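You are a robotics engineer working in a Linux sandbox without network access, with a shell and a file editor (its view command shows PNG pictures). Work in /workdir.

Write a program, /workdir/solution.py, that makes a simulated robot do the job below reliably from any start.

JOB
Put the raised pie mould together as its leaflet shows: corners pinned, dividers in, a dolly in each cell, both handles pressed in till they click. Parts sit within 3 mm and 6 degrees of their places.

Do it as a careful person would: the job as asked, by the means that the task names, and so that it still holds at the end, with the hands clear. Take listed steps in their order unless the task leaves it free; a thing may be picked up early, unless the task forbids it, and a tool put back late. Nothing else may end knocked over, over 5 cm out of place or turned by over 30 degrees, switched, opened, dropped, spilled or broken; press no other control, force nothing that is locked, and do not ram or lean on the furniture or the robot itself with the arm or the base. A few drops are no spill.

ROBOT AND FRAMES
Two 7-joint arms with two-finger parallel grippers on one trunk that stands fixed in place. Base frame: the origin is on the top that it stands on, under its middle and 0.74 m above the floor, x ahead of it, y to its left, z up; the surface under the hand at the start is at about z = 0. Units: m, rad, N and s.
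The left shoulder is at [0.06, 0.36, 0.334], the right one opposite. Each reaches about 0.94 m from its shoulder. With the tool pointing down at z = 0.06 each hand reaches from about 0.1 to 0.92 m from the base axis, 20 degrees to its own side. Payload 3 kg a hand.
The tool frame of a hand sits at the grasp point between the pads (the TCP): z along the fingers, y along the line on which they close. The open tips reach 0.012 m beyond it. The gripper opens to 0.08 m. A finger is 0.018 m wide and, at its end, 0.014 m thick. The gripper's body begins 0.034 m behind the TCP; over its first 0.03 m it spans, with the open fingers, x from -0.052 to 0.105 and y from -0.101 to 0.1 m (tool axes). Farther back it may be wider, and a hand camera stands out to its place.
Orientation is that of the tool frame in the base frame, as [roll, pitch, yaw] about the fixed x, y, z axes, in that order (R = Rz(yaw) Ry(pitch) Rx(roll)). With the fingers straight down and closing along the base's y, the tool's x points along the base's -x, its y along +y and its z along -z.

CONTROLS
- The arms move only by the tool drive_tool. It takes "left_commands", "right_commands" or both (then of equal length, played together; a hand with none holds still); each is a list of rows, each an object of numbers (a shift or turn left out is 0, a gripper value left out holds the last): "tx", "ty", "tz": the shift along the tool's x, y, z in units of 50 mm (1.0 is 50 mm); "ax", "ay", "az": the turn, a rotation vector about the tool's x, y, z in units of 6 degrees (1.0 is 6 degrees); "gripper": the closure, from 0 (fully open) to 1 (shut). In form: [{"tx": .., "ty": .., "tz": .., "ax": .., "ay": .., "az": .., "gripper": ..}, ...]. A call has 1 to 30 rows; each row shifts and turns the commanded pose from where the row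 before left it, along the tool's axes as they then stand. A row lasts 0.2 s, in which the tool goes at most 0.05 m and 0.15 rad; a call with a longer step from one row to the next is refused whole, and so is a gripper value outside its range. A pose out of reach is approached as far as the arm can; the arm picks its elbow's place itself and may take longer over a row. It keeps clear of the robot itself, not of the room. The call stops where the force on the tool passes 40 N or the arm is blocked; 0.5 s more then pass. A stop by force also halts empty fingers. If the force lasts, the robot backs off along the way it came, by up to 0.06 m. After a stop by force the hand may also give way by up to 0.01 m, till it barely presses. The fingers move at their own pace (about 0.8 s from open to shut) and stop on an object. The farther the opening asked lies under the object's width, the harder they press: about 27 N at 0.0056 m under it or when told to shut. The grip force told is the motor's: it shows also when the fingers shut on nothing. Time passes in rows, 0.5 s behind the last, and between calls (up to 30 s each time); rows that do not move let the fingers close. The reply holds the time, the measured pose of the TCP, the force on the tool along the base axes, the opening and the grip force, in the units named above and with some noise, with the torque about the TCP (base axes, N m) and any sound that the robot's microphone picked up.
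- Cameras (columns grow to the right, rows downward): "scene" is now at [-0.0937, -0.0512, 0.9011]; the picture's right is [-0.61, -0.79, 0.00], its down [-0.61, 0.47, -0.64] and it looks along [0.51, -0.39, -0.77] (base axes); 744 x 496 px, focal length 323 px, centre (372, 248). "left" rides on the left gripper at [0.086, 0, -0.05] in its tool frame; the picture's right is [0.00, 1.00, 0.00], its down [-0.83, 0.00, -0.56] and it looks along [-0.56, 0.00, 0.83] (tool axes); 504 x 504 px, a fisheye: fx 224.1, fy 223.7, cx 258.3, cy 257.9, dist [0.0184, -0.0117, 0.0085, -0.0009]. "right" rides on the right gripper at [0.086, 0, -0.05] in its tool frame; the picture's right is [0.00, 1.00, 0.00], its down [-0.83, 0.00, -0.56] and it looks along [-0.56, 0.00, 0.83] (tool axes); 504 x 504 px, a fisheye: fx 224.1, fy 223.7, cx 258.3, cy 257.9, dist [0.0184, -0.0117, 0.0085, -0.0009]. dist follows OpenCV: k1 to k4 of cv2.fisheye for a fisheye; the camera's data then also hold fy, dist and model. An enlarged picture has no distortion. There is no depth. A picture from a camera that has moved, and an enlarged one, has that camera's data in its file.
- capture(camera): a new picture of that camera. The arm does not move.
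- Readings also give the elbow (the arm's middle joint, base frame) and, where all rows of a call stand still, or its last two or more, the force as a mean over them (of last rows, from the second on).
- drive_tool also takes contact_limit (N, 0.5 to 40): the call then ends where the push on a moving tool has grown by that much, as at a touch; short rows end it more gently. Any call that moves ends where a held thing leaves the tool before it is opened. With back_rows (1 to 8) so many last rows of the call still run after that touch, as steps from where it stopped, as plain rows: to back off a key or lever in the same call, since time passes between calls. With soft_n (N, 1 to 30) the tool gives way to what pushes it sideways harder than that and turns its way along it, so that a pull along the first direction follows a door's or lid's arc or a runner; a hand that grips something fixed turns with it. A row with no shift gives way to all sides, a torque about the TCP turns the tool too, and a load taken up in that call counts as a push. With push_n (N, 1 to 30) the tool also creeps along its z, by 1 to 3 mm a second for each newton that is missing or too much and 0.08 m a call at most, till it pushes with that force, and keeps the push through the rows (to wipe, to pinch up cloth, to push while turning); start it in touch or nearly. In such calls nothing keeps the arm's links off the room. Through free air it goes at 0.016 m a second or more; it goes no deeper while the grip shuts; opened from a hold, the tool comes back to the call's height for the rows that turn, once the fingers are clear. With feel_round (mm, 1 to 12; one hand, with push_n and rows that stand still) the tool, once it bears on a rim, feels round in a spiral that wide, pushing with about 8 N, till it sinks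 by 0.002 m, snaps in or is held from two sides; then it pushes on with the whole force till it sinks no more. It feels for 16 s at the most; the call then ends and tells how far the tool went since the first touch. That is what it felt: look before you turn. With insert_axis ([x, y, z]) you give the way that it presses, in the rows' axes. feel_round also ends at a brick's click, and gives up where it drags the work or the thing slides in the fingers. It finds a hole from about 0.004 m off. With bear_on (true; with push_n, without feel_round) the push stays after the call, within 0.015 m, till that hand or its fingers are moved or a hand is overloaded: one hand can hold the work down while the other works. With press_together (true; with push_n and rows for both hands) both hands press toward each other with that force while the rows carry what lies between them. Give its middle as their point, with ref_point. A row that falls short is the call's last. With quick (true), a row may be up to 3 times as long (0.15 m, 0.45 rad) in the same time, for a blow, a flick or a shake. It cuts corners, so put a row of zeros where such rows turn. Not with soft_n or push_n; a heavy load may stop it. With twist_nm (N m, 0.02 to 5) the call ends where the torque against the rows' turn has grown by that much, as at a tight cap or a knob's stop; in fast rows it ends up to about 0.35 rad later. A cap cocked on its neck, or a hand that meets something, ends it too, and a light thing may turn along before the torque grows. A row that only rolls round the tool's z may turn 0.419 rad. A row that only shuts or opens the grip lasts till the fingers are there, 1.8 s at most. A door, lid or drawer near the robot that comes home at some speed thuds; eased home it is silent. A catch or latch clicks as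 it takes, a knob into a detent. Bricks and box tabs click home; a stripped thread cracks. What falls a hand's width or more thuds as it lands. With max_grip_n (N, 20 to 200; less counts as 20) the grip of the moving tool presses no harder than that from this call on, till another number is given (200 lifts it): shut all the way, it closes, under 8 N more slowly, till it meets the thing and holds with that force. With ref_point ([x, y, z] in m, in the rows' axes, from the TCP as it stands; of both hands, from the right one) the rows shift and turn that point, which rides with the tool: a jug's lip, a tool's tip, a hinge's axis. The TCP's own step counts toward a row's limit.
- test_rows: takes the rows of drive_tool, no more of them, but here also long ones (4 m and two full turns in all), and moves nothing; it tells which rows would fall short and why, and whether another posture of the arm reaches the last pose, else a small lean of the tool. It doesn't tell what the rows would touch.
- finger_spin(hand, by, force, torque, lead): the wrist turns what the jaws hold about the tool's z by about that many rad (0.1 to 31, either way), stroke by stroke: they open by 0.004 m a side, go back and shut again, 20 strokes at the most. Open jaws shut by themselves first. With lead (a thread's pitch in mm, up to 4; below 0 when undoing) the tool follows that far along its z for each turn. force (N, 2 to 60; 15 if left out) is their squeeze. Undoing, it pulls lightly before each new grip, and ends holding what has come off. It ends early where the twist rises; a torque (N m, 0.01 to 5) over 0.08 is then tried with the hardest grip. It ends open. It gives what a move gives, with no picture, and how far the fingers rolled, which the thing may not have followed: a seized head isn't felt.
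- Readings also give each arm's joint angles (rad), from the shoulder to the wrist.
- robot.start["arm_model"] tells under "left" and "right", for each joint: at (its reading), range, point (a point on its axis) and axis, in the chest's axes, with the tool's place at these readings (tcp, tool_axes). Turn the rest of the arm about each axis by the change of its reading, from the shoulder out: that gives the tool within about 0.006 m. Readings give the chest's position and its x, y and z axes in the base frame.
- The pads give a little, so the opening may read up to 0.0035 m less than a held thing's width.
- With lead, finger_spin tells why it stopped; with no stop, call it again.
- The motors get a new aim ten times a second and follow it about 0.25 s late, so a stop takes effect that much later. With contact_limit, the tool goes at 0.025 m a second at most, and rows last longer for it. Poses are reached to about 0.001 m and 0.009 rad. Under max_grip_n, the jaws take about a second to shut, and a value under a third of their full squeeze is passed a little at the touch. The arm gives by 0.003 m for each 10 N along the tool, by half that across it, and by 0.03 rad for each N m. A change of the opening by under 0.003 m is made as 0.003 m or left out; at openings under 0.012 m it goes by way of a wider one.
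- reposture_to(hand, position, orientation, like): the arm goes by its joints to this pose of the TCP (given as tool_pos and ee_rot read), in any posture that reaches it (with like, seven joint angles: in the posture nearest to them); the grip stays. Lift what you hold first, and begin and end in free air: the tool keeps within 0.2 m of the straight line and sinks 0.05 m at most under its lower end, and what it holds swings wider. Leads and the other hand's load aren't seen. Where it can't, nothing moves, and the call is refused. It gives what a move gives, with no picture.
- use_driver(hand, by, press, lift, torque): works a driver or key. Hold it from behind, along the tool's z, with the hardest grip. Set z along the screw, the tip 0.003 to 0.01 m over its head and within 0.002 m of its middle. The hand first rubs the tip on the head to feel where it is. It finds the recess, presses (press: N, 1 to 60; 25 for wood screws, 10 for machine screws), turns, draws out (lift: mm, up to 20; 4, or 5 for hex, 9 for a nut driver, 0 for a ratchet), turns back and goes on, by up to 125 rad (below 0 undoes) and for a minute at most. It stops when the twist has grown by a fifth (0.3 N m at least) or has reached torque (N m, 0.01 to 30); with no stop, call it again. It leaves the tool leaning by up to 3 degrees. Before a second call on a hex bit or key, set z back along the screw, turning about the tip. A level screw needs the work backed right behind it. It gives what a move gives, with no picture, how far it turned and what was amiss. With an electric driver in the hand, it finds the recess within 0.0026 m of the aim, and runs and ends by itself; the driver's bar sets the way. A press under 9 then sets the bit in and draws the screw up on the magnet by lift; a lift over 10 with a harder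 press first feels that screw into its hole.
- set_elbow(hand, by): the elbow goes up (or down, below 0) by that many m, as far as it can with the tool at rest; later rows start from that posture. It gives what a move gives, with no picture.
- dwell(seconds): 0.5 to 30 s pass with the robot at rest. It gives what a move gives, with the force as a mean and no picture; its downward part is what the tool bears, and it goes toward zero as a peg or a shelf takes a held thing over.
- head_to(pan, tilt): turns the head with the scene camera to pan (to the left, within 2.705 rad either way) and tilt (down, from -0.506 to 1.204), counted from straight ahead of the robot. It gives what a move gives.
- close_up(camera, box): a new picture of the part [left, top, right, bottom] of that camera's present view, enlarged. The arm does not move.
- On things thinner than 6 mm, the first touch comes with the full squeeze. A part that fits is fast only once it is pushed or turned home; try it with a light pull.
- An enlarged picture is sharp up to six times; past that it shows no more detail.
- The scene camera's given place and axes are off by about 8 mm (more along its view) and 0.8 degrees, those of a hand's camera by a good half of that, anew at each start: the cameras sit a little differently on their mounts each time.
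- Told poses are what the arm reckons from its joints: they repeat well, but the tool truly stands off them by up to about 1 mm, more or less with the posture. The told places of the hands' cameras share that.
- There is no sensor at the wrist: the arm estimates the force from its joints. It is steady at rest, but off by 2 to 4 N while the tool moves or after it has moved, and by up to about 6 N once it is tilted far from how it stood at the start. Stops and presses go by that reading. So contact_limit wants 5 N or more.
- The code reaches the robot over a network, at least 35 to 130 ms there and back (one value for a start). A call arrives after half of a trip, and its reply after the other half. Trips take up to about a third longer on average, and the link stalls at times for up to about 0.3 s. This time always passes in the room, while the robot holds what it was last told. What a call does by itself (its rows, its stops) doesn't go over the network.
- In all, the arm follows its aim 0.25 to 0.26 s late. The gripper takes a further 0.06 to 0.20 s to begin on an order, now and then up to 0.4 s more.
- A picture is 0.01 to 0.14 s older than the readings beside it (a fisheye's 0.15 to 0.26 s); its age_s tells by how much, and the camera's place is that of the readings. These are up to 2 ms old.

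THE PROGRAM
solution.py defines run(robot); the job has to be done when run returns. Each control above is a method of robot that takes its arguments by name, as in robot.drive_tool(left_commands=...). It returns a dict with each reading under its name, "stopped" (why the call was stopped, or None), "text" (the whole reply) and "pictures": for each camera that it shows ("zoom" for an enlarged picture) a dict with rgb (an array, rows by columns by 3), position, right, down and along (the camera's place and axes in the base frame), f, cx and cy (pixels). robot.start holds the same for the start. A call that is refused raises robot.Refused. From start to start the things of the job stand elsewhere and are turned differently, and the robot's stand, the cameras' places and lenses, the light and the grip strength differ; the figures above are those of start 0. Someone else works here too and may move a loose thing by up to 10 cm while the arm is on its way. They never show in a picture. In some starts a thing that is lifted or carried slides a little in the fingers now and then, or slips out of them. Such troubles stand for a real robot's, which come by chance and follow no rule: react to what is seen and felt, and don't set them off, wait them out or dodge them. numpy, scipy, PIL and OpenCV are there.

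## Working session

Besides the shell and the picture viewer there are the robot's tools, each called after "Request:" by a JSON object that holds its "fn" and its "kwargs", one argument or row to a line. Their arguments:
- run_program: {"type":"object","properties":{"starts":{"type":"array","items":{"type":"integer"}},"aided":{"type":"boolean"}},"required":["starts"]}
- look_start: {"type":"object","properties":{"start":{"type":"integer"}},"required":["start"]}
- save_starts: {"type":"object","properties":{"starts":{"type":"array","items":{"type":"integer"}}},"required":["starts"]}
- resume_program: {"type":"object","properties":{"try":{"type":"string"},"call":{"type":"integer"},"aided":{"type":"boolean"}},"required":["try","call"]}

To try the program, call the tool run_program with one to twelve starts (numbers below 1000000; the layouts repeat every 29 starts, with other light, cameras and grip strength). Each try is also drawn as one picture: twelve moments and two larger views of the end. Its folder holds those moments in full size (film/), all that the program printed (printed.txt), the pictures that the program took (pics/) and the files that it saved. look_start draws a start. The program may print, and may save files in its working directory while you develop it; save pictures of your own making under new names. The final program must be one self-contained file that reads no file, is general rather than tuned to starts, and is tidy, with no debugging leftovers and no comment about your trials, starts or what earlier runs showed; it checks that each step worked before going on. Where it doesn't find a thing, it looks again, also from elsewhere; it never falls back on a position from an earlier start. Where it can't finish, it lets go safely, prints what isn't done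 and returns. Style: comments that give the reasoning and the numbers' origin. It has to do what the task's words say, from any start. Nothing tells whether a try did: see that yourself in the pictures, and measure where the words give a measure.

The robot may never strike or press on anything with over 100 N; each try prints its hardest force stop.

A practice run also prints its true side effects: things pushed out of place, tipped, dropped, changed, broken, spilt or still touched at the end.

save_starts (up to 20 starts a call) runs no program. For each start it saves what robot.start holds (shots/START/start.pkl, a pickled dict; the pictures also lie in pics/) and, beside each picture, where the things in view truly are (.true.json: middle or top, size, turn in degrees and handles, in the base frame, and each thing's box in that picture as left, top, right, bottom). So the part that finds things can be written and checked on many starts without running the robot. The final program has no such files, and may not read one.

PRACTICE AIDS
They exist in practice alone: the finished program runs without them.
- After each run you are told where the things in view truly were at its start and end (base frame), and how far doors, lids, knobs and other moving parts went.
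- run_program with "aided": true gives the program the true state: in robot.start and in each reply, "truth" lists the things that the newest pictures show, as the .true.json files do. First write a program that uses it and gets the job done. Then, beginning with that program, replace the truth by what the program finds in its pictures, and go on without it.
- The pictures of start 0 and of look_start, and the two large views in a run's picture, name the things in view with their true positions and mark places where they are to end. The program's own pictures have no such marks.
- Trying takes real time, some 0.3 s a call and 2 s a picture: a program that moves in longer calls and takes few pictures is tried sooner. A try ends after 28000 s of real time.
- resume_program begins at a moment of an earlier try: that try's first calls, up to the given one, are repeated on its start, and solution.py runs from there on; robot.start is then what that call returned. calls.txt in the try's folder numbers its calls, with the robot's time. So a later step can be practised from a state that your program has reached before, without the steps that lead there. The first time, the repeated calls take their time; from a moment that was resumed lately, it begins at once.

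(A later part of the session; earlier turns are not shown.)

```bash
cd /workdir && cat src/i_job.py | tail -c +29001; cat src/f_arm.py
```

```text
ray = float(part.holder.gap), True
            self.rise()
            self.lay_down(part)
        self.rise()
        if self.scene.things:
            self.travel(REST, self.left)

    def persist(self, step):
        """Do a step; after trouble look again and repeat it."""
        trouble = None
        for self.failures in range(9):
            try:
                if trouble:
                    print(f"Looking again, because {trouble}.")
                    note('TROUBLE', trouble)
                    self.get_clear()
                    self.survey()
                return step()
            except self.troubles as error:
                trouble = error
        raise trouble

    def make_room(self):
        """Drag the base to where the rest is easier to reach; False if it is best left alone."""
        parts = self.scene.riders(self.scene.base)
        for kind in HANDLE, LONG, SHORT:
            part = next((part for part in parts if part.kind is kind and part.home), None)
            if part:
                plan = plan_tow(self.scene, self.arm, part)
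                if plan:
                    self.tow(plan)
                return bool(plan)
        return False

    def work_on(self, kind):
        """Do the next thing that the parts of a kind need."""
        arm, scene = self.arm, self.scene
        for part in scene.riders(scene.base):
            if not part.home:
                self.press_again(part)
        in_vain = self.failures in (3, 6)  # time to change how a fallen part lies
        for part in scene.riders(self.left) + scene.riders(arm):
            if part.astray and in_vain:
                self.lay_down(part)
                return self.survey()
            if part.astray:
                return self.pass_over(part)
            self.see_hold(part)
        parts = sorted(scene.loose(kind), key=lambda part: -part.pose[1, 3])  # by the wall last
        parts = scene.riders(arm) or parts
        fallen = [part for part in parts if part.astray]
        plan = not in_vain and self.plan_rescue(fallen[0]) if fallen else plan_move(scene, arm, parts)
        if plan:
            note('PICK', plan.cost, plan.width, plan.grip[:3, 3], plan.grip[:3, 2]) if plan.pinch else note('MOVE', kind.name, plan.holder and plan.holder.name, plan.place[:2, 3], 'cost %.1f lean %.2f' % (plan.cost, np.arcsin(plan.grip[2, 0])), plan.over_part.round(1), plan.over_place.round(1), 't', _state['time'])
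            if not self.held:
                self.take(plan)
            if self.held and not plan.pinch:
                self.put(plan)
                if plan.part.fell:  # picking it up may have disturbed its neighbours
                    self.survey()
        elif fallen:
            self.nudge(fallen[0])
        elif self.held:
            self.pass_over(self.held)
        elif parts and not self.make_room():
            raise Trouble(f"the hand has no way to move a {kind.name}")

    def plan_rescue(self, part):
        """What to take when a part has fallen; None if that part had better be pushed first."""
        arm, scene = self.arm, self.scene
        plan = tilt_of(part.pose) < 0.5 and plan_move(scene, arm, [part]) or plan_pick(scene, arm, part)
        # Above a cost of 7 a pinch is both shallow and askew: it is tried once pushes did no good.
        if plan and (not plan.pinch or plan.cost < 7 + 2 * part.nudges):
            return plan
        # Its fellows may be in the way; they go first, unless it lies in theirs.
        base = Boxes.of([(BASE, scene.base.pose)])
        if base.to_points(apply(part.pose, part.shape.points) * (X + Y)).min() < 0.02:
            return None
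        return plan_move(scene, arm, [other for other in scene.loose(part.kind) if not other.astray])

    def undone(self):
        """The parts that are not home yet, in the leaflet's order."""
        return [part for kind in ORDER for part in self.scene.things
                if part.kind is kind and not part.home]

    def assemble(self):
        self.persist(self.prepare)
        towing = [SHORT, LONG, HANDLE]  # the first of each pair gives the hand a grip on the base
        for _ in range(100):  # fifteen parts, a few of them moved twice, and ample to spare
            if not self.undone():
                return
            kind = self.undone()[0].kind
            if kind in towing and [part.astray for part in self.scene.loose(kind)] == [False] and not self.held:
                towing.remove(kind)
                self.persist(self.make_room)
            self.persist(functools.partial(self.work_on, kind))
        raise Trouble("the work does not get on")

    def withdraw(self):
        """Set down what the hand still holds, and take the hand well above the work."""
        with contextlib.suppress(*self.troubles):
            self.get_clear()
            if self.held and not self.held.astray:
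                spots = free_spots(self.scene, self.held)
                plans = (plan_transfer(self.scene, self.arm, self.held, holder, [T])
                         for holder, T in spots)
                for plan in itertools.islice(filter(None, plans), 1):
                    self.put(plan)
        with contextlib.suppress(*self.troubles):
            for part in self.scene.riders(self.arm) + self.scene.riders(self.left):
                self.lay_down(part)
        with contextlib.suppress(*self.troubles):
            self.picture_from_above(-0.3)


def run(robot):
    job = Job(robot)
    try:
        job.assemble()
        print("The mould is together: every part is in its place and both handles have clicked.")
    except job.troubles as trouble:
        left = collections.Counter(part.name for part in job.undone())
        names = ", ".join(f"{count} x {name}" for name, count in left.items())
        print(f"Not finished, because {trouble}. Not in place: {names or 'all parts'}.")
        note('GAVE UP', trouble)
    job.withdraw()

# ------------------------------------------------------------------- arm's geometry
# The right arm of robot.start["arm_model"], as Denavit-Hartenberg rows (a, d, sin alpha).

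FOOT = flat(0.06, -0.36, 0.001)
ROWS = ((0, 0.333, 0), (0, 0, -1), (0, 0.316, 1), (0.0825, 0, 1),
        (-0.0825, 0.384, -1), (0, 0, 1), (0.088, 0, 1))
TOOL = flat(z=0.207)
SIGN, ZERO = np.array([1, 1, 1, -1, 1, -1, 1]), np.array([0, 0, 0, 0, 0, PI, PI])
LOW = np.array([-2.862, -1.727, -2.862, 0.105, -2.862, -0.575, -3.647])
HIGH = np.array([2.862, 1.727, 2.862, 3.036, 2.862, 3.124, 2.076])
JOINT_ROOM = 0.03
REST = np.array([0, -0.5, 0, 1.85, 0, 1.8, 0])  # hand 0.6 m up, above the other arm's work

# Its outline as chains of balls: (joint frame, radius, from, to, how many), in mm.
LIMBS = ((0, 75, (-80, 35, 30), (-80, -35, 30), 2), (0, 76, (0, 0, 20), (0, 0, 50), 2),
         (0, 64, (0, 0, 90), (0, 0, 120), 2),
         (1, 60, (0, 0, -180), (0, 0, -150), 2), (1, 60, (0, 0, -120), (0, -80, 0), 5),
         (2, 60, (0, 0, -40), (0, 0, 40), 3), (2, 60, (0, 0, 80), (0, -120, 0), 5),
         (2, 60, (0, -170, 0), (0, -170, 0), 1), (3, 60, (0, 0, -90), (82, 55, 0), 4),
         (4, 60, (0, 0, 0), (0, 0, 0), 1), (4, 60, (0, 0, 55), (-82, 80, 0), 4),
         (5, 58, (0, 0, -260), (0, 35, -180), 3), (5, 42, (0, 75, -140), (0, 90, -50), 4),
         (5, 55, (0, 75, 0), (0, 10, 0), 3), (6, 52, (44, 0, 0), (44, 0, 0), 1),
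         (7, 50, (0, 0, -20), (0, 0, 85), 4))
BALL_FRAME = np.concatenate([[frame] * n for frame, _, _, _, n in LIMBS])
BALL_RADIUS = np.concatenate([[radius] * n for _, radius, _, _, n in LIMBS]) * MM
BALL_MIDDLE = np.concatenate([np.linspace(a, b, n) for _, _, a, b, n in LIMBS]) * MM


def link(i, angle):
    a, d, sin_alpha = ROWS[i]
    c, s = np.cos(angle), np.sin(angle)
    T = np.tile(flat(z=d), np.shape(angle) + (1, 1))
    T[..., 0, 0], T[..., 0, 1], T[..., 1, 0], T[..., 1, 1] = c, -s, s, c
    return pose((a, 0, 0), (sin_alpha * PI / 2, 0, 0)) @ T


def joint_room(q):
    return np.minimum(q - LOW, HIGH - q).min(-1)


class Linkage:
    """Kinematics of one arm; the left one is the mirror image of the right."""

    def __init__(self, name):
        self.name = name
        self.side = np.array([1, 1 if name == "right" else -1, 1])
        self.mirror = np.outer([*self.side, 1], [*self.side, 1])
        self.q, self.gap, self.other = REST, 0.08, None
        self.shunned = []  # postures in which the arm did not do as it was told

    def chain(self, q):
        """Frames of the foot, the seven joints and the tool, for one posture or many."""
        angle = np.asarray(q) * SIGN + ZERO
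        frames = [np.tile(FOOT, angle.shape[:-1] + (1, 1))]
        for i in range(7):
            frames.append(frames[-1] @ link(i, angle[..., i]))
        return np.stack(frames + [frames[-1] @ TOOL], -3) * self.mirror

    def beside(self, q, gap):
        """A stand-in for this arm, for whom the other one has another posture and opening."""
        arm, other = copy.copy(self), copy.copy(self.other)
        arm.other, other.q, other.gap = other, q, gap
        return arm

    def balls(self, frames):
        at = frames[..., BALL_FRAME, :, :]
        return (at[..., :3, :3] @ (BALL_MIDDLE * self.side)[..., None])[..., 0] + at[..., :3, 3]

    def postures(self, T, count=130):
        """Postures that put the tool at T: closed form for each of many angles of joint 7."""
        T = T * self.mirror
        t7 = np.tile(np.linspace(LOW[6], HIGH[6], count) + PI, 4)
        wrist_over, shoulder = np.repeat([0, 0, 1, 1], count), np.repeat([1, -1, 1, -1], count)
        R6 = T[:3, :3] @ link(6, t7)[:, :3, :3].swapaxes(1, 2)
        wrist = (T @ inv(TOOL))[:3, 3] - ROWS[6][0] * R6[:, :, 0]
        v = np.einsum("nij,ni->nj", R6, raised(FOOT, ROWS[0][1])[:3, 3] - wrist)
        upper, crank, fore = ROWS[2][1], ROWS[3][0], ROWS[4][1]
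        l1, l2 = np.hypot(upper, crank), np.hypot(fore, crank)
        with np.errstate(invalid="ignore"):  # out of reach gives NaN, which fails the last test
            t4 = np.arccos((l1 ** 2 + l2 ** 2 - norm(v) ** 2) / (2 * l1 * l2))
            t4 -= PI + np.arctan2(crank, upper) + np.arctan2(crank, fore)
            a = crank - crank * np.cos(t4) - upper * np.sin(t4)
            b = crank * np.sin(t4) - upper * np.cos(t4) - fore
            t5 = np.arcsin(v[:, 2] / a)
            t5 = np.where(wrist_over, PI - t5, t5)
            t6 = np.arctan2(b, a * np.cos(t5)) - np.arctan2(v[:, 1], v[:, 0])
            R3 = R6 @ (link(3, t4) @ link(4, t5) @ link(5, t6))[:, :3, :3].swapaxes(1, 2)
            t2 = shoulder * np.arccos(np.clip(R3[:, 2, 2], -1, 1))
            t1 = np.arctan2(shoulder * R3[:, 1, 2], shoulder * R3[:, 0, 2])
            t3 = np.arctan2(shoulder * R3[:, 2, 1], -shoulder * R3[:, 2, 0])
            q = (np.stack([t1, t2, t3, t4, t5, t6, t7], 1) - ZERO) * SIGN
            q = wrap(q - (LOW + HIGH) / 2) + (LOW + HIGH) / 2
            return q[joint_room(q) > JOINT_ROOM]

    def follow(self, q, T):
        """Postures after a short straight move to T by least joint motion, as drive_tool goes."""
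        for _ in range(3):
            F = self.chain(q) * self.mirror
            axes, tool, goal = F[:, 1:8, :3, 2] * SIGN[:, None], F[:, 8], T * self.mirror
            J = np.concatenate([np.cross(axes, tool[:, None, :3, 3] - F[:, 1:8, :3, 3]), axes], 2)
            turn = np.cross(tool[:, :3, :3], goal[None, :3, :3], axis=1).sum(2) / 2
            miss = np.concatenate([goal[:3, 3] - tool[:, :3, 3], turn], 1)[..., None]
            q = q + (J @ np.linalg.solve(J.swapaxes(1, 2) @ J + 1e-6 * np.eye(6), miss))[..., 0]
        return q


# ------------------------------------------------------------------------ free room

class Boxes:
    """Boxes with their middles, axes and half sizes."""

    def __init__(self, middle, axes, half):
        self.middle, self.axes, self.half = middle, axes, half

    @staticmethod
    def of(items):
        rows = [(apply(T, (low + high) / 2), T[:3, :3], (high - low) / 2)
                for shape, T in items for low, high in shape.boxes]
        return Boxes(*map(np.array, zip(*rows)))

    def to_points(self, points):
        """Distance from each point to the nearest box."""
        local = points @ np.hstack(self.axes) - (self.middle[:, None] @ self.axes).ravel()
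        beyond = np.maximum(abs(local) - self.half.ravel(), 0) ** 2
        return np.sqrt((beyond[..., 0::3] + beyond[..., 1::3] + beyond[..., 2::3]).min(-1))

    def lowest(self, poses):
        """Height of the lowest corner, for each pose of these boxes."""
        up = poses[:, 2, :3]
        reach = (abs(up @ self.axes) * self.half[:, None]).sum(2)
        return (self.middle @ up.T - reach).min(0) + poses[:, 2, 3]

    def to_boxes(self, other, poses, enough=0.04):
        """For each pose of the other boxes, a lower bound on their distance from these."""
        middle = other.middle @ poses[:, :3, :3].swapaxes(1, 2) + poses[:, None, :3, 3]
        local = middle @ np.hstack(self.axes) - (self.middle[:, None] @ self.axes).ravel()
        local = local.reshape(*middle.shape[:2], -1, 3)
        rough = norm(np.maximum(abs(local) - self.half, 0)) - norm(other.half)[:, None]
        n, i, j = np.nonzero(rough < enough)
        R = self.axes[j].swapaxes(1, 2) @ poses[n, :3, :3] @ other.axes[i]
        d, mine, theirs = local[n, i, j], self.half[j], other.half[i]
        gap_a = abs(d) - mine - (abs(R) @ theirs[..., None])[..., 0]
        gap_b = abs(d[:, None] @ R)[:, 0] - theirs - (mine[:, None] @ abs(R))[:, 0]
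        out = np.full(len(poses), enough)
        np.minimum.at(out, n, np.maximum(norm(np.maximum(gap_a, 0)), norm(np.maximum(gap_b, 0))))
        return out


def hand_shapes(gap, tool=np.eye(4)):
    fingers = [(FINGER, tool @ flat(yaw=k * PI) @ flat(y=gap / 2)) for k in (0, 1)]
    return fingers + [(PALM, tool), (CAMERA, tool)]


@functools.cache
def hand_boxes(gap):
    return Boxes.of(hand_shapes(gap))


class Room:
    """How much free room an arm has among the things, with an opening and perhaps a load."""

    def __init__(self, scene, arm, gap, without=None, load=None):
        self.arm = arm
        fixed = Shape()
        fixed.block((-2000, 2000), (-2000, scene.side / MM - 15), (0, 2000))  # side wall
        fixed.block((scene.back / MM, 2000), (-2000, 2000), (0, 2000))        # back wall
        fixed.block((-110, 80), (-28, 28), (0, 102))                          # camera mast
        fixed.block((-120, 0), (-18, 18), (0, 1000))
        fixed.block((100, 700), (scene.left / MM, 900), (0, 50))              # the other kit
        resting = arm.other.chain(arm.other.q)
        self.other = arm.other.balls(resting)
        large = [(fixed, np.eye(4))] + hand_shapes(arm.other.gap, resting[8])
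        small = [(TABLE, np.eye(4))]
        for thing in scene.present():
            if thing.shape is LEAFLET:
                large += thing.bulk()
            elif without is None or without not in (thing, thing.holder):
                small += thing.bulk()
        self.large, self.small = Boxes.of(large), Boxes.of(small)
        self.hand = Boxes.of(hand_shapes(gap) + ([load] if load else []))
        self.body = Boxes.of(hand_shapes(gap)[2:])

    def for_hand(self, tools):
        """Room round the hand; less is counted near the large things, which are known roughly."""
        return np.minimum(self.large.to_boxes(self.hand, tools, 0.044) - 0.004,
                          self.small.to_boxes(self.hand, tools))

    def for_arm(self, frames):
        """Room between the arm and the things, the other arm, itself and its own hand."""
        balls, r = self.arm.balls(frames), BALL_RADIUS
        trunk, moving = BALL_FRAME <= 2, BALL_FRAME > 0
        wrist, before_wrist = slice(-12, None), slice(0, -9)
        room = (self.large.to_points(balls[:, moving]) - r[moving]).min(1)
        n, k = np.nonzero((balls[..., 2] - r < 0.15) & ~trunk)
        np.minimum.at(room, n, self.small.to_points(balls[n, k]) - r[k])
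        itself = norm(balls[:, wrist, None] - balls[:, None, trunk]) - r[trunk] - r[wrist, None]
        other = cdist(balls[:, ~trunk].reshape(-1, 3), self.other) - r
        other = other.min(1).reshape(len(balls), -1) - r[~trunk]
        both = np.concatenate([balls[:, before_wrist], self.other + 0 * balls], 1)
        both = (both - frames[:, 8, None, :3, 3]) @ frames[:, 8, :3, :3]
        # The drive stops by itself where palm or camera come within 35 mm of the robot.
        hand = np.minimum(self.hand.to_points(both), self.body.to_points(both) - 0.024)
        hand = hand - np.r_[r[before_wrist], r]
        return np.min([room, itself.min((1, 2)), other.min(1), hand.min(1)], 0)
```

```bash
cd /workdir && cat src/g_plan.py | head -130; cat src/h_robot.py; cat exp/w6.py exp/w1.py
```

```text
# -------------------------------------------------------------------------- planning

ARM_ROOM = 0.014   # the balls stand for the arm to within about 6 mm
HAND_ROOM = 0.002  # straight above a measured part the hand keeps its line to 1 mm
LIFT = 0.13        # takes a part well over the tallest thing, a dolly in its cell (103 mm)

# Leans of the hand, best first.  A slight one shows the camera a part's lower end, a strong
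# one reaches nearer to the arm's foot or keeps the hand off a wall.
LEANS = (0.2, 0.1, 0.0, 0.3, -0.1, 0.45, -0.2, 0.6, -0.35, 0.8, -0.5, 1.0, -0.7, 1.15, 1.3)


def strain(room, q):
    """How unwelcome postures are: near a joint's end or near anything; inf if too near."""
    free, joints = room.for_arm(room.arm.chain(q)), joint_room(q)
    cost = (np.maximum(0.06 - free, 0) / 0.03) ** 2 + (np.maximum(0.3 - joints, 0) / 0.2) ** 2
    for posture in room.arm.shunned:
        cost += 5 * (abs(q - posture).max(1) < 0.4)
    return np.where((free > ARM_ROOM) & (joints > JOINT_ROOM), cost, np.inf)


def backed(T, by):
    """A tool pose drawn back: straight up, or as steeply as slanting pads allow."""
    closing = T[:3, 1]
    return pose(by * unit(Z - closing * closing[2] * (abs(closing[2]) > 0.15))) @ T


def drawn(T, by):
    """A tool pose drawn back along the fingers."""
    return T @ flat(z=-by)


def descents(room, T, least, back=backed):
    """Postures, at least `least` back from T, from which the tool goes straight to it."""
    found = [np.zeros((0, 8))]
    free = room.for_hand(np.array([back(T, z) for z in np.linspace(0, LIFT, 16)])).min()
    q = room.arm.postures(T) if free > HAND_ROOM else []
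    cost = np.zeros(len(q))
    for z in np.linspace(0, LIFT, 5):
        if not len(q):
            break
        before, q = q, room.arm.follow(q, back(T, z))
        # Near a singular posture the elbow swings far, or flips, in a short move of the tool.
        swing = abs(q - before).max(1) / 0.4
        flip = 0.45 / np.hypot(np.sin(q[:, 1]), np.cos(q[:, 2]))
        cost = np.maximum(cost, strain(room, q) + swing ** 4 + flip ** 4)
        q, cost = q[cost < 9], cost[cost < 9]
        if z >= least:
            found.append(np.c_[q, cost + 10 * (LIFT - z) + (0.002 / free) ** 2])
    found = np.vstack(found)
    return found[:, :7], found[:, 7]


@functools.cache
def grips(kind):
    """(cost, tool on the part, width between the pads) of every grip, the handiest first."""
    part, body = Boxes.of([(kind.shape, np.eye(4))]), Boxes.of(hand_shapes(0)[2:])
    found = []
    for (rank, lean), hold in itertools.product(enumerate(LEANS), kind.holds):
        corner = 10.3 * np.cos(lean) + 8.9 * abs(np.sin(lean))  # of a fingertip, below the TCP
        hand = (pose((hold.shift * MM, 0, 0), (hold.slant, 0, 0))
                @ in_mm(0, 0, corner - (4 if hold.slant else 0)) @ hand_down(0, lean))
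        for yaw in np.arange(0, 360, 22.5 if hold.heading is None else 180) + (hold.heading or 0):
            grip = in_mm(0, 0, hold.floor, yaw) @ hand
            if part.to_boxes(body, grip[None])[0] > 0.004:
                cost = 0.15 * (rank + hold.floor - kind.holds[0].floor)
                cost += hold.cost + 0.1 * abs(hold.shift) + 3 * abs(hold.slant)
                found.append((cost, grip, hold.width * MM))
    return sorted(found, key=lambda row: row[0])


TAKE_PLAY, PUT_PLAY = 0.010, 0.007  # opening beyond the part's width


def fingertip(T):
    """Middle of the lower edge of the shut fingertips."""
    return min(apply(T, np.array([(-9, 0, 11.5), (9, 0, 11.5)]) * MM), key=lambda P: P[2])


def early(kind, grip):
    """How far above its place a part is let go because the fingers are in its way."""
    return max(kind.sunk + 0.0015 - fingertip(grip)[2], 0)


class Way:
    """One end of a transfer: descents of the hand round a part, worked out once each."""

    def __init__(self, scene, arm, part, play, least):
        self.room = functools.cache(lambda width: Room(scene, arm, width + play, without=part))
        self.least, self.known = least, {}

    def __call__(self, T, width):
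        key = width, *T.round(4).ravel()
            self.known[key] = descents(self.room(width), T, self.least)


def way_to_take(scene, arm, part):
    return Way(scene, arm, part, TAKE_PLAY, 0.05)


def way_to_put(scene, arm, part):
    return Way(scene, arm, part, PUT_PLAY, part.kind.gates[0] + 0.02)


# grip: the tool on the part.  place: the part on its new holder (None: the table).  over_part and
# over_place: postures straight above the two.  pinch: the grip is only fit to pass the part on.
Plan = collections.namedtuple("Plan", "cost part grip width over_part holder place over_place pinch",
                              defaults=(None, None, None, False))


def plan_transfer(scene, arm, part, holder, places):
    """The best grip and postures to take a part to one of some places, or None."""
    kind, best = part.kind, None
    taking, putting = way_to_take(scene, arm, part), way_to_put(scene, arm, part)
    held = part.holder is arm
    places = [place @ turn for place in places for turn in kind.symmetries()]
    for extra, grip, width in [(0, inv(part.local), part.width)] if held else grips(kind):
        if best and best.cost < extra + 0.6:
            continue
        take, take_cost = (arm.q[None], np.zeros(1)) if held else taking(part.pose @ grip, width)
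        above = early(kind, grip)
        for place in places if len(take) else ():
            put, put_cost = putting(raised(pose_of(holder) @ place @ grip, above), width)
            if len(put):
                travel = abs(take - arm.q).max(1)[:, None] + 2 * abs(take[:, None] - put).max(2)
                cost = take_cost[:, None] + 1.5 * put_cost + 0.15 * travel + extra
                i, j = np.unravel_index(cost.argmin(), cost.shape)
                if not best or cost[i, j] < best.cost:
                    best = Plan(cost[i, j], part, grip, width, take[i], holder, place, put[j])
# ----------------------------------------------------------------------- arm's drive

def told_camera(picture):
    T = pose(picture["position"])
    u, _, v = np.linalg.svd(np.stack([picture[k] for k in ("right", "down", "along")], 1))
    T[:3, :3] = u @ v
    return T


class Arm(Linkage):
    """One arm with its gripper and its camera."""

    def __init__(self, robot, name):
        super().__init__(name)
        self.robot, self.clicks, self.stop = robot, 0, ""
        self.read(robot.start)
        self.aim = self.tool  # rows count from the pose last commanded, not from the one reached
        self.over = None      # the pose from which the hand last came down
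        self.lens = View(robot.start["pictures"][name], None)
        self.told_mount = inv(self.tool) @ told_camera(self.lens.data)
        self.mount, self.calibrated = self.told_mount, False

    @property
    def pose(self):
        """Lets the hand be the holder of a thing."""
        return self.tool

    def read(self, reply):
        position, angles, self.q, self.gap, self.force = (
            np.array(reply[f"{self.name}_{key}"], float)
            for key in ("tool_pos", "ee_rot", "joint angles", "finger_gap", "wrist_force"))
        self.tool = pose(position, Rotation.from_euler("xyz", angles).as_rotvec())
        self.clicks += bool(re.search("heard:.*(snap|click)", reply["text"]))
        note('HEARD', re.search("heard:.*", reply["text"])[0], reply['time']) if 'heard:' in reply['text'] else 0
        _state['time'] = reply['time']  #dev

    def call(self, control, aim, **arguments):
        """Make one move; True unless something stopped it."""
        reply = control(**arguments)
        self.read(reply)
        self.other.gap = reply[f"{self.other.name}_finger_gap"]
        note('   stop at', (inv(aim) @ self.tool)[:3, 3] * 1000) if aim is not None and 'blocked' in (reply['stopped'] or '') else 0
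        self.aim = self.tool if reply["stopped"] else aim
        self.stop = reply["stopped"] or ""
        note('FEEL', re.sub('(left|right)_.*|chest.*|head.*', '', reply['text']).replace('\n', ' '), self.force) if 'push_n' in arguments else 0
        note('STOP', reply['stopped'][:150], self.force, self.gap) if reply['stopped'] and 'as was asked' not in reply['stopped'] else 0
        return not reply["stopped"]

    def drive(self, rows, aim, **options):
        return self.call(self.robot.drive_tool, aim, **{f"{self.name}_commands": rows}, **options)

    def line(self, *poses, step=0.02, tries=3, **options):
        """Go straight from pose to pose, by at most step metres a row; True unless stopped."""
        rows = []
        for before, T in zip((self.aim, *poses), poses):
            change = inv(before) @ T
            shift, turn = change[:3, 3], turn_of(change)
            count = min(int(max(norm(shift) / step, norm(turn) / 0.1)) + 1, 30 // len(poses))
            for i in range(count):
                row = np.r_[shift @ pose(turn=turn * i / count)[:3, :3] / 0.05, turn / np.radians(6)]
                rows.append(dict(zip(("tx", "ty", "tz", "ax", "ay", "az"), (row / count).tolist())))
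        if self.drive(rows, poses[-1], **options):
            return True
        # Joints that stick in a slow move count as blocked.  Go on unless a limb is named:
        # what the hand meets is felt as a force.
        stalled = re.search(r"blocked(;| \(hand on)", self.stop) and norm(self.force) < 5
        if stalled and "contact_limit" in options and tries > 1:
            return self.line(poses[-1], step=step, tries=tries - 1, **options)
        return False

    def feel_in(self, force):
        """Press straight down and feel round by 3 mm for an opening; True if the tool sank in."""
        before = self.tool
        stopped = not self.drive([{"tz": 0.0}] * 2, None, push_n=force, feel_round=3,
                                 insert_axis=(-self.tool[2, :3]).tolist())
        self.aim = self.tool
        if not stopped:  # only a stop makes the commanded pose known again
            self.line(raised(self.aim, -0.012), step=0.002, contact_limit=6)
        return before[2, 3] - self.tool[2, 3] > 0.002

    def open_to(self, gap):
        self.drive([{"gripper": float(np.clip(1 - gap / 0.08, 0, 1))}], self.aim)

    def go(self, q, splits=3):
        """Go to a posture by the joints; False if the arm chose another one for that pose.

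        A move that swings too wide or too low for one call is halved.  So is one that the
        robot refuses, as it does where the way leads through a singular posture.
        """
        frames = self.chain(np.linspace(self.q, q, 9))
        T, way = frames[-1, 8], frames[:, 8, :3, 3]
        swing = norm(way - np.linspace(way[0], way[-1], 9)).max()
        sag = way[[0, -1], 2].min() - way[:, 2].min()
        free = None
        if swing < 0.17 and sag < 0.035:  # the task allows 0.2 and 0.05 m
            with contextlib.suppress(self.robot.Refused):
                angles = Rotation.from_matrix(T[:3, :3]).as_euler("xyz")
                free = self.call(self.robot.reposture_to, T, hand=self.name, like=q.tolist(),
                                 position=T[:3, 3].tolist(), orientation=angles.tolist())
            note('refused', self.q, q) if free is None else 0
        if free is None and splits:
            return self.go((self.q + q) / 2, splits - 1) and self.go(q, splits - 1)
        if free is None:  # so short a piece is as good as straight
            free = self.line(T)
        if not free:
            self.shunned.append(q)
            raise Trouble("the arm was stopped on its way")
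        off = norm(self.balls(self.chain(self.q)) - self.balls(frames[-1])).max()
        note('off posture', self.q - q, off) if off > .015 else 0
        return off < 0.03

    def look(self, at=None):
        """A picture of the hand camera: all of it, or enlarged round the given points."""
        if at is None:
            picture = self.robot.capture(camera=self.name)["pictures"][self.name]
        else:
            uv = self.lens.pixels(apply(inv(self.tool @ self.mount), at))
            # The palm fills the picture from row 430 down.
            low, high = np.clip(uv.min(0) - 15, 40, 350), np.clip(uv.max(0) + 15, 120, (464, 425))
            if max(high - low) > 330:  # an enlargement that wide is coarser than the fisheye
                return self.look()
            reply = self.robot.close_up(camera=self.name, box=np.r_[low, high].round().tolist())
            picture = reply["pictures"]["zoom"]
        camera = told_camera(picture) @ inv(self.told_mount) @ self.mount
        view = View(picture, camera, hand_shapes(self.gap, inv(self.mount))[:3]
                    + hand_shapes(self.other.gap, inv(camera) @ self.other.tool))
        keep(self, view)
        return view

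    def calibrate(self):
        """Find where the camera truly sits from its pictures of the hand; True if that worked."""
        views = []
        for gap in (0.08, 0.04):
            self.open_to(gap)
            views.append((self.look(), draw_hand_edges(self.gap)))
        fingers = apply(self.tool, np.array([(0, -0.03, 0.02), (0, 0.03, -0.03)]))
        views.append((self.look(fingers), views[-1][1]))
        mount = self.told_mount
        for spread in ((5, 5, 8, 8, 8, 8), (1, 1, 2, 8, 8, 8)):  # the task's figures, in mm and mrad
            fit = Fit([(view, edges, lambda x: inv(mount @ moved(x)), []) for view, edges in views],
                      np.array(spread) * 0.001)
            mount = mount @ moved(fit.x)
            note('calibrate', (fit.x * 1000).round(1), fit.support)
        if fit.support > SURE:
            self.mount, self.calibrated = mount, True
        return self.calibrated
exec(open('/workdir/tools/dev.py').read())
from scipy.optimize import minimize
def lines(x):
    T=flat(x[0],x[1],0,x[2]);w,s=x[3],x[4];d=np.array([0,np.cos(s),np.sin(s)]);u=np.linspace(.01,.2,40)[:,None]
    return [(apply(T,np.linspace([-w,0,.002],[w,0,.002],40)),apply(T,np.linspace([-w,0,.002],[w,0,.002],40)+.002*d))]+[(apply(T,[k*w,0,.002]+u*d),apply(T,[k*(w-.002),0,.002]+u*d)) for k in(-1,1)]
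for run in ['043_start%d'%k for k in (151,140,141,144,147)]:
    sc,arm,S=state(run,9);V=[sview(s) for s in S[3:7] if not s['things']];T=min(sc.things[:2],key=lambda t:t.pose[1,3]).pose
    G=[cv2.GaussianBlur(v.log.mean(2),(0,0),.7) for v in V]
    def f(x):
        t=0
        for v,g in zip(V,G):
            for P,Q in lines(x):
                a,b=(v.pixels(apply(inv(v.camera),W)) for W in(Q,2*P-Q));ok=v.shows(a)&(a[:,1]<395)
                t+=(ok*np.clip(map_coordinates(g,a.T[::-1],order=1)-map_coordinates(g,b.T[::-1],order=1),-.3,.3)).sum()
        return -t
    x0=np.r_[T[:2,3],yaw_of(T),.21,LEAFLET_SLOPE];sg=np.array([.004,.006,.015,.004,.12]);X_=x0+sg*RNG.normal(size=(1500,5));X_=sorted(X_,key=f)[:4]
    r=min((minimize(lambda z:f(z*sg),x/sg,method='Nelder-Mead',options=dict(initial_simplex=x/sg+np.r_[np.zeros((1,5)),.3*np.eye(5)])) for x in X_),key=lambda r:r.fun);x=r.x*sg
    print(run,x-x0,'slope %.1f'%np.degrees(x[4]),'w %.4f'%x[3],round(r.fun),round(f(x0)),x[:3])
print(np.degrees(LEAFLET_SLOPE))
exec(open('/workdir/tools/dev.py').read())
N=[];note=lambda *a:N.append(a)
for run,i in ('043_start146',93),('043_start146',108),('043_start140',105),('043_start140',158):
    sc,a,S=state(run,i);part=next(t for t in sc.things if t.astray);t=time.time();part.put(sc.rested(part,part.pose),None)
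    G=stray_grips(way_to_take(sc,a,part),part);p=plan_pick(sc,a,part)
    print(end='',flush=True);print(run,i,part.name,apply(part.pose,part.shape.middle()),'grips',len(G),'pick',p and p.cost.round(1),'%.0fs'%(time.time()-t))
    if not p or p.cost>7:
        N.clear();t=time.time()
        try: plan_nudge(sc,a,part)
        except Trouble as e: print(e)
        print('   %d %.0fs'%(len(N),time.time()-t),*['%s %.1f %s %.2f;'%n[1:] for n in sorted(N,key=lambda n:n[2])[:3]])
```

```bash
cd /workdir && cat src/g_rescue.py; cat tools/dev.py
```

```text
# ------------------------------------------------------- planning for a fallen part
# A fallen part is picked up by whatever grip there is room for.  The left hand then takes it
# over in mid-air, and the right one takes it back with its usual grip.

MID_AIR = (0.28, -0.2, 0.22), (0.42, 0.05, 0.36)  # corners of the space where the hands meet
APART = 0.008  # between the hands: each arm may be 1 mm off, the part in the fingers 3 mm


@functools.cache
def pinches(kind, ahead, lean, skew, count):
    """Random grips at a kind's PINCHES as rows like those of grips(), the firmest first.

    The tool points along `ahead` (part's frame), give or take `lean` about the line on which
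    the fingers close; that line is off square by up to `skew`, which the pads set right.
    """
    part, rows = Boxes.of([(kind.shape, np.eye(4))]), []
    for xs, zs, axis, width in PINCHES[kind]:
        axis = unit(np.cross(Z, ahead + 1e-6 * X)) if axis is None else axis
        if abs(axis @ ahead) > 0.8:
            continue
        across, draw = unit(np.cross(axis, ahead)), functools.partial(RNG.uniform, size=count)
        points = np.c_[draw(*xs) * RNG.choice([-1, 1], count), np.zeros(count), draw(*zs)]
        yaw, roll, tilt = (most * draw(-1, 1) ** 3 for most in (skew, skew, lean))
        turn = Rotation.from_euler("ZXZ", np.c_[yaw, roll, PI * RNG.integers(2, size=count)])
        R = np.c_[across, axis, np.cross(across, axis)] @ turn.as_matrix()
        # How far the fingertips go past the pinch: a thin part on the table leaves no room.
        depth = 11 * draw(0, 1) ** 2 - 1 if skew else np.full(count, 10)
        corner = 10.3 * abs(np.cos(tilt)) + 8.9 * abs(np.sin(tilt))
        tools = np.tile(np.eye(4), (count, 1, 1))
        tools[:, :3, 3] = (points + (depth - corner)[:, None] * R[:, :, 2]) * MM
        tools[:, :3, :3] = R @ Rotation.from_rotvec(np.outer(tilt, Y)).as_matrix()
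        askew = np.hypot(yaw, roll)
        span = width + 3 * np.ceil((width / np.cos(askew) + 18 * np.tan(askew) - width - 1.5) / 3)
        cost = (0.3 * (10 - depth) + 0.05 * norm(points - kind.shape.middle() / MM)
                + 7 * askew + abs(tilt))
        # A leaning finger reaches a flat thing with its corner only: ask for 12 mm of either pad.
        firm = (depth + 3 - width / 2 * abs(roll) > 6 * abs(np.sin(2 * tilt))) & (span < 76)
        for gap in np.unique(span[firm]):
            chosen = np.flatnonzero(firm & (span == gap))
            hand = hand_boxes(min(gap * MM + TAKE_PLAY, 0.08))
            for by in 0, 0.012, 0.024, 0.04:  # the tips have to get past knuckles and ribs
                if len(chosen):
                    chosen = chosen[part.to_boxes(hand, drawn(tools[chosen], by), 0.003) > 0.002]
            rows += [(cost[i], tools[i], gap * MM) for i in chosen]
    return sorted(rows, key=lambda row: row[0])


def stray_grips(taking, part):
    """Grips for a part that lies anyhow, of those for which the hand has room."""
    rows, found = pinches(part.kind, tuple(-part.pose[2, :3].round(2)), 1.4, 0.6, 20000), []
    for width in {row[2] for row in rows}:
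        some, room = [row for row in rows if row[2] == width], taking.room(width)
        tools = part.pose @ np.array([row[1] for row in some])
        free = room.hand.lowest(tools) > HAND_ROOM
        if free.any():
            free[free] = room.for_hand(tools[free]) > HAND_ROOM
        found += itertools.compress(some, free)
    return sorted(found, key=lambda row: row[0])


def plan_pick(scene, arm, part, tries=600):
    """The firmest grip that the arm has on a part that lies anyhow, or None."""
    taking, best = way_to_take(scene, arm, part), None
    rows = stray_grips(taking, part)
    for extra, grip, width in rows[::len(rows) // tries + 1]:
        if best and best.cost < extra + 0.6:
            break
        over, cost = taking(part.pose @ grip, width)
        better = extra + cost.min(initial=np.inf) < (best.cost if best else np.inf)
        if better and any(between_grips(part.kind, (grip, width), grips(part.kind)[:40])):
            best = Plan(extra + cost.min(), part, grip, width, over[cost.argmin()], pinch=True)
    return best


def way_out(room, T):
    """Three poses that lift a fallen part, with a step aside if something overhangs it."""
    def way(step, height):
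        return backed(T, height), flat(*step) @ backed(T, height + 0.004), flat(*step) @ backed(T, 0.04)

    def tightness(choice):
        up, aside, _ = way(*choice)
        line = np.r_[np.linspace(T, up, 8), np.linspace(up, aside, 6),
                     np.linspace(aside, backed(aside, 0.08), 20)]
        lengths = norm(np.diff(line[:, :3, 3], axis=0))
        return lengths @ (0.02 + np.maximum(1 - room.for_hand(line[1:]) / 0.005, 0) ** 2)

    choices = zip(RNG.uniform(-0.015, 0.015, (200, 2)), RNG.uniform(0.003, 0.03, 200))
    return way(*min([((0, 0), 0.01), *choices], key=tightness))


def plan_lay_down(scene, arm, part):
    """Posture and pose with which a hand lays a part on the bare table, as flat as it can."""
    room = Room(scene, arm, part.width + PUT_PLAY, without=part)
    poses = np.array([flat(*RNG.uniform((0.15, scene.side), (0.6, scene.left)))
                      @ pose(turn=RNG.normal(0, (0.5, 0.5, 0))) @ hand_down(yaw, 0)
                      for yaw in RNG.uniform(-PI, PI, 3000)])
    poses[:, 2, 3] -= Boxes.of([(part.shape, part.local)]).lowest(poses)
    free = floor_room(scene, part, poses @ part.local)
    cost = (poses @ part.local)[:, 2] @ np.r_[part.shape.middle(), 1] - free
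    for T in poses[free > 0.01][cost[free > 0.01].argsort()]:
        over, strains = descents(room, T, 0.05)
        if len(over):
            return over[strains.argmin()], T
    raise Trouble(f"there is no room to lay the {part.name} down")


def pushed(room, thing, T, step):
    """Yield the tool's and a thing's pose as shut fingers push it along, while both have room.

    The fingers are slippery, so they push square to the surface that they meet; the thing gives
    way as if its weight rested on all its edges alike.
    """
    P, points, hand = thing.pose, thing.shape.points[::4], hand_boxes(0)
    if not thing.kind:  # of a board only the top is drawn
        points = np.r_[points, points * (X + Y)]
    gyration = apply(P, points)[:, :2].var(0).sum()
    # Its pose is known to 2 mm, so some of its points seem to lie within what it touches.
    sunk = [(room.small.to_points(apply(raised(P, 0.002), points)) == 0).sum() + 6]
    while room.for_hand(T[None])[0] > HAND_ROOM and sunk[-1] <= sunk[0]:
        yield T, P
        T, world = pose(step) @ T, apply(P, points)
        probes = world[:, None] + 1e-4 * np.array([0 * X, X, Y])
        gaps = hand.to_points(apply(inv(raised(T, -0.002)), probes))
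        i = gaps[:, 0].argmin()
        normal = np.r_[gaps[i, 1:] - gaps[i, 0], 0] / 1e-4
        if gaps[i, 0] < 0.003:
            middle = apply(P, thing.shape.middle())
            moment = np.cross(world[i] - middle, normal)[2]
            push = (0.003 - gaps[i, 0]) / (normal @ normal + moment ** 2 / gyration + 0.1)
            P = pose(middle + push * normal, push * moment / gyration * Z) @ pose(-middle) @ P
            sunk.append((room.small.to_points(apply(raised(P, 0.002), points)) == 0).sum())
            off_the_table = step[0] < 0 and world[:, 0].min() < 0.02
            # Half of the 5 cm and 30 degrees by which the task lets other things move.
            too_far = apart(P, thing.pose) > 0.025 or norm(turn_of(inv(P) @ thing.pose)) > 0.25
            if off_the_table or room.large.to_points(world).min() == 0 or too_far and not thing.kind:
                return


def beside(scene, room, thing, count=4000):
    """Yield random poses of the shut hand with its tips just beside a thing, and low at it."""
    points, boxes = thing.corners(), Boxes.of(thing.bulk())
    hands = [hand_down(yaw, lean) for yaw, lean in RNG.normal((0, 0.15), (9, 0.5), (count, 2))]
    tools = np.array([pose(-fingertip(T)) @ T for T in hands])
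    offsets = tools[:, :3, 3].copy()
    low, high = points.min(0) - 0.025, np.r_[points.max(0)[:2] + 0.025, points[:, 2].mean()]
    for _ in range(60):
        tips = RNG.uniform(low, high, (count, 3))
        tips[:, 2] = np.maximum(tips[:, 2], scene.ground(tips) + 0.003)
        tools[:, :3, 3] = tips + offsets
        near = tools[abs(boxes.to_boxes(room.hand, tools, 0.01) - 0.006) < 0.003]
        yield from near[room.for_hand(near) > HAND_ROOM]


def pushes(scene, arm, thing):
    """Yield (cost, the thing's pose after it, posture, start, end) of random pushes at a thing."""
    around, beyond = Room(scene, arm, 0), Room(scene, arm, 0, without=thing)
    points = apply(thing.pose, thing.shape.points)
    for T in itertools.islice(beside(scene, around, thing), 1500):
        step = 0.002 * unit((points[RNG.integers(len(points))] - fingertip(T)) * (X + Y))
        over, cost = descents(around, T, 0.05)
        steps = RNG.integers(15, 45) if len(over) else 0
        way, q = list(itertools.islice(pushed(beyond, thing, T, step), steps)), over
        for end, P in way[::5] + way[-1:]:
            q = arm.follow(q, end)
            cost = np.maximum(cost, strain(beyond, q))
        if np.isfinite(cost).any() and norm(apply(P, thing.shape.points) - points).max() > 0.01:
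            yield cost.min(), P, over[cost.argmin()], T, end


def plan_nudge(scene, arm, part):
    """(thing, posture, start, end) of the push that leaves the hand most room at a fallen part."""
    points, found = apply(part.pose, part.shape.points), []
    boards = [board for board in (scene.base, scene.rack, scene.block) if not board.nudges
              and Boxes.of(board.bulk()).to_points(points).min() < 0.02 > points[:, 2].min() * 2]
    for thing in [part] + boards:
        for cost, P, *push in itertools.islice(pushes(scene, arm, thing), 25):
            later, twin = scene.imagine()
            twin[thing].put(P, None)
            if thing is not part and floor_room(later, twin[thing], [P])[0] < 0.004:
                continue
            pick, T = plan_pick(later, arm, twin[part], 30), twin[part].pose
            # Where no one push is enough, it should end on open table before the arm.
            around = Boxes.of(sum((other.bulk() for other in later.present()
                                   if other is not twin[part]), []))
            free = np.minimum(around.to_points(apply(T, part.shape.points)), 0.04).mean()
            cost = 0.3 * cost + 3 * (thing is not part)
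            cost += pick.cost - 50 * free if pick else 99 - 500 * free + 50 * apart(T, FOOT @ flat(0.3))
            found.append((cost, thing, *push))
            note('      nudge', thing.name, cost, (P - thing.pose)[:2, 3], yaw_of(P @ inv(thing.pose)))
    if not found:
        raise Trouble(f"the hand has no way to get at the {part.name}")
    return min(found, key=lambda row: row[0])[1:]


def squared(kind, T, gap):
    """A part's pose in the hand once the pads, which shut to that gap, have set it square."""
    faces = [T[1, :3] * (X + Y if axis is None else axis)
             for _, _, axis, width in PINCHES[kind] if abs(width * MM - gap) < 0.005]
    face = unit(max(faces, key=norm, default=T[1, :3]))
    return pose(turn=np.cross(T[:3, :3] @ face, Y)) @ T


def lever(part, T, grip):
    """The arm on which a part at T pulls round the line between the pads by its weight."""
    return abs(np.cross(part.shape.middle() - grip[:3, 3], T[2, :3]) @ grip[:3, 1])


def passable(given, given_width, taken, taken_width):
    """Whether one hand can come to its grip on a part, and the other then leave its own."""
    giver, taker = (hand_boxes(round(width + TAKE_PLAY, 3)) for width in (given_width, taken_width))
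    T = inv(given) @ taken
    return all(giver.to_boxes(taker, np.array([drawn(T, by), raised(T, by)])).min() > APART
               for by in np.linspace(0, 0.1, 11))


@functools.cache
def helping_grips(kind):
    """Pinches from all sides, the firmest first; faces are held more firmly than edges."""
    rows = [(cost + 20 * width, grip, width)
            for ahead in SIDES for cost, grip, width in pinches(kind, tuple(ahead), 0, 0, 1)]
    return sorted(rows, key=lambda row: row[0])


def between_grips(kind, present, wanted):
    """Yield the helping grips that go with the present grip and with one of the wanted ones."""
    for cost, *grip in helping_grips(kind):
        if passable(*present, *grip):
            fitting = (extra for extra, *other in wanted if passable(*grip, *other))
            yield from ((cost + extra, *grip) for extra in itertools.islice(fitting, 1))


def useful_grips(scene, arm, part):
    """The usual grips with which a part goes to a place, or at least to a spot on the way."""
    kind, rows = part.kind, []
    putting = way_to_put(scene, arm.beside(REST, 0.08), part)
    goals = [(0, scene.base.pose @ T) for T in scene.open_places(kind)]
    goals += [(4, pose_of(holder) @ T) for holder, T in free_spots(scene, part)[:2]]
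    for extra, grip, width in grips(kind)[:150]:
        costs = (detour + putting(raised(T @ turn @ grip, early(kind, grip)), width)[1].min(initial=np.inf)
                 for detour, T in goals for turn in kind.symmetries())
        rows += [(extra + cost, grip, width) for cost in itertools.islice(filter(np.isfinite, costs), 1)]
    return sorted(rows, key=lambda row: row[0])


def stations(scene, arm, part):
    """(cost, pose, posture) in which an arm holds its part out and can draw back, the best first."""
    room = Room(scene, arm.beside(REST, 0.08), part.width + TAKE_PLAY, without=part)
    grip, found = inv(part.local), []
    for turn in Rotation.random(200, RNG).as_rotvec():
        T = pose(RNG.uniform(*MID_AIR), turn)
        back, cost = descents(room, T @ grip, LIFT, drawn)
        cost = cost + 0.2 * norm(back - arm.q) + 30 * lever(part, T, grip)
        if len(back):
            found.append((cost.min(), T, arm.follow(back[[cost.argmin()]], T @ grip)[0]))
    return sorted(found, key=lambda row: row[0])


def plan_pass(scene, giver, part):
    """The giver's posture, and the other arm's plan to take over the part that it holds."""
    taker, present, best = giver.other, (inv(part.local), part.width), None
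    wanted = useful_grips(scene, giver if giver.name == "right" else taker, part)
    options = [(cost + 20, *grip, True) for cost, *grip in between_grips(part.kind, present, wanted)]
    if taker.name == "right":
        options += [(*row, False) for row in wanted if passable(*present, *row[1:])]
    held_out = [(cost, T, q, taker.beside(q, part.width + TAKE_PLAY))
                for cost, T, q in stations(scene, giver, part)[:50]]
    for extra, grip, width, pinch in sorted(options, key=lambda row: row[0])[:30]:
        for cost, T, q, other in held_out:
            if best and best[1].cost < extra + cost + 1:
                break
            over, more = descents(Room(scene, other, width + TAKE_PLAY, part), T @ grip, 0.09, drawn)
            more = more + extra + cost + 0.2 * norm(over - taker.q) + 30 * lever(part, T, grip)
            if more.min(initial=np.inf) < (best[1].cost if best else np.inf):
                best = q, Plan(more.min(), part, grip, width, over[more.argmin()], pinch=pinch)
    if not best:
        raise Trouble(f"the hands have no way to pass the {part.name}")
    return best
import pickle,sys,time
import glob
note=print
for f in sorted(glob.glob('/workdir/src/*.py')): exec(compile(open(f).read(),f,'exec'))
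np.set_printoptions(precision=3,suppress=True,linewidth=200)
def told(p):
    T=np.eye(4);R=np.stack([p['right'],p['down'],p['along']],1);u,_,v=np.linalg.svd(R);T[:3,:3]=u@v;T[:3,3]=p['position'];return T
def tool(r,h):
    T=np.eye(4);T[:3,:3]=Rotation.from_euler('xyz',r[h+'_ee_rot']).as_matrix();T[:3,3]=r[h+'_tool_pos'];return T
def six(x): return pose(x[:3],x[3:6])
def draw(view,items,sc=2,txt=''):
    im=cv2.resize((255*(view.rgb/255.)**.75).astype(np.uint8),None,fx=sc,fy=sc,interpolation=cv2.INTER_CUBIC)
    for k,(shape,T,scr) in enumerate(items):
        for u in seen_edges(view,shape,T,scr)[1]:
            x,y=np.rint((u+.5)*sc-.5).astype(int); im[y,x]=[(0,255,0),(255,0,255),(0,255,255),(255,255,0)][k%4]
    cv2.putText(im,txt,(3,14),0,.45,(255,255,0))
    return im
def sheet(ims,cols,f='/workdir/view/a.png'):
    h=max(i.shape[0] for i in ims);w=max(i.shape[1] for i in ims)
    ims=[np.pad(i,((0,h-i.shape[0]),(0,w-i.shape[1]),(0,0))) for i in ims]
    while len(ims)%cols: ims.append(ims[0]*0)
    cv2.imwrite(f,np.vstack([np.hstack(ims[i:i+cols]) for i in range(0,len(ims),cols)])[...,::-1])
def dimfit(make,dims,sig,sights,spread,x0=None,its=(4,3,2,1.5,1,1)):
    "sights: (view, place(x), screens); joint fit of dims (dict, mm) and x"
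    keys=list(sig);x=np.zeros(len(spread)) if x0 is None else x0.copy();d0=dict(dims);dims=dict(dims)
    for gate in its:
        sh=make(**dims);alt=[make(**{**dims,k:dims[k]+1e-4}) for k in keys];A=[];r=[];w=[]
        for view,place,scr in sights:
            T=place(x);eye=inv(T)[:3,3];con=lambda s:s.points+s.radius[:,None]*unit(np.cross(s.along,s.points-eye))
            P,uv,run=seen_edges(view,sh,T,scr)
            if not len(P): continue
            from scipy.spatial import cKDTree
            idx=cKDTree(con(sh)).query(P)[1];n=run[:,::-1]*[-1,1]
            J=[((view.pixels(apply(place(x+d),P))-uv)*n).sum(1)/1e-6 for d in 1e-6*np.eye(len(x))]+[((view.pixels(apply(T,con(s)[idx]))-uv)*n).sum(1)/1e-4 if len(s.points)==len(sh.points) else 0*idx for s in alt]
            c=edge_strength(view,uv,run,np.full(len(P),10.),81);l,m,rr=c[:,:-2],c[:,1:-1],c[:,2:]
            wh=(np.arange(1,80)-40+np.clip((rr-l)/np.maximum(2*(2*m-l-rr),1e-9),-1,1))/4
            near=((m>l)&(m>=rr))*m*m/(m*m+.035**2)*np.exp(-.5*(wh/gate)**2);k=near.argmax(1);i=np.arange(len(P))
            A.append(np.stack(J,1));r.append(wh[i,k]);w.append(near[i,k])
        A,r,w=map(np.concatenate,(A,r,w));pr=np.r_[spread,[sig[k] for k in keys]]**-2.
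        H=(A.T*w)@A+np.diag(pr);s=np.linalg.solve(H,(A.T*w)@r-pr*np.r_[x,[dims[k]-d0[k] for k in keys]])
        x+=s[:len(x)]
        for k,v in zip(keys,s[len(x):]): dims[k]+=v
    print('support %.2f rms %.2f'%(w.mean(),np.sqrt((w*r*r).sum()/w.sum())),' '.join('%s=%.2f(%.2f)'%(k,dims[k],e) for k,e in zip(keys,np.sqrt(np.diag(np.linalg.inv(H)))[len(x):])))
    return dims,x
sys.path.insert(0,'/workdir/tools')
from plot import truth
def tpose(t): return flat(*t['centre'][:2],t['foot_top_z'][0],np.radians(t['yaw']))
def calview(p,run):
    M,Mn=pickle.load(open('/workdir/exp/mount.pkl','rb'))[run,p['hand']];return View(p,told(p)@inv(Mn)@M)
keep=lambda *a:None
SH={'leaflet':LEAFLET,'base':BASE,'rack':RACK,'block':BLOCK,'tray':TRAY,**{k.name:k.shape for k in ORDER}};KD={k.name:k for k in ORDER}
def shots(run):
    d=sorted(glob.glob(f'/workdir/runs/*{run}/shots.pkl'))[-1][:-4]
    return [s for f in sorted(glob.glob(d+'*.pkl')) for s in pickle.load(open(f,'rb'))]
def sview(s):
    return View({**s['data'],'rgb':cv2.imdecode(s['png'],1)},s['camera'],[(sh,inv(s['mount'])@T) for sh,T in hand_shapes(s['gap'])[:3]])
def sscene(s):
    sc=Scene();sc.things=[Thing(n,SH[n],T,None,KD.get(n)) for n,T,h in s['things']]
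    for t,(n,T,h) in zip(sc.things,s['things']):
        t.held=h=='right'
        if h and h not in('left','right'): t.put(T,next(o for o in sc.things if o.name==h))
    for t,f in zip(sc.things,s.get('flags',[])): t.lost,t.astray,t.home=f
    if s['room']: sc.side,sc.back,sc.left=s['room']
    return sc
def overlay(v,sc,scale=1.5,txt=''):
    it=[(t.shape,inv(v.camera)@t.pose) for t in sc.things]
    return draw(v,[(*a,v.hand+[b for b in it if b is not a]) for a in it],scale,txt)
def state(run,i,S={}):
    "scene and arms of a shot"
    if run not in S: S[run]=shots(run)
    s=S[run][i];sc=sscene(s)
    sc.base,sc.rack,sc.block=(next(t for t in sc.things if t.name==n) for n in('base','rack','block'))
    a,b=Linkage('right'),Linkage('left');a.other,b.other=b,a
    (a.q,b.q)=(s['q'],s['lq']) if s['hand']=='right' else (s['lq'],s['q'])
    for m in a,b: m.pose=m.chain(m.q)[8]
    for t,(n,T,h) in zip(sc.things,s['things']):
        if h in('left','right'): t.put(T,a if h=='right' else b)
    sc.first_views=[sview(x) for x in S[run][3:8] if not x['things']]
    return sc,a,S[run]
```

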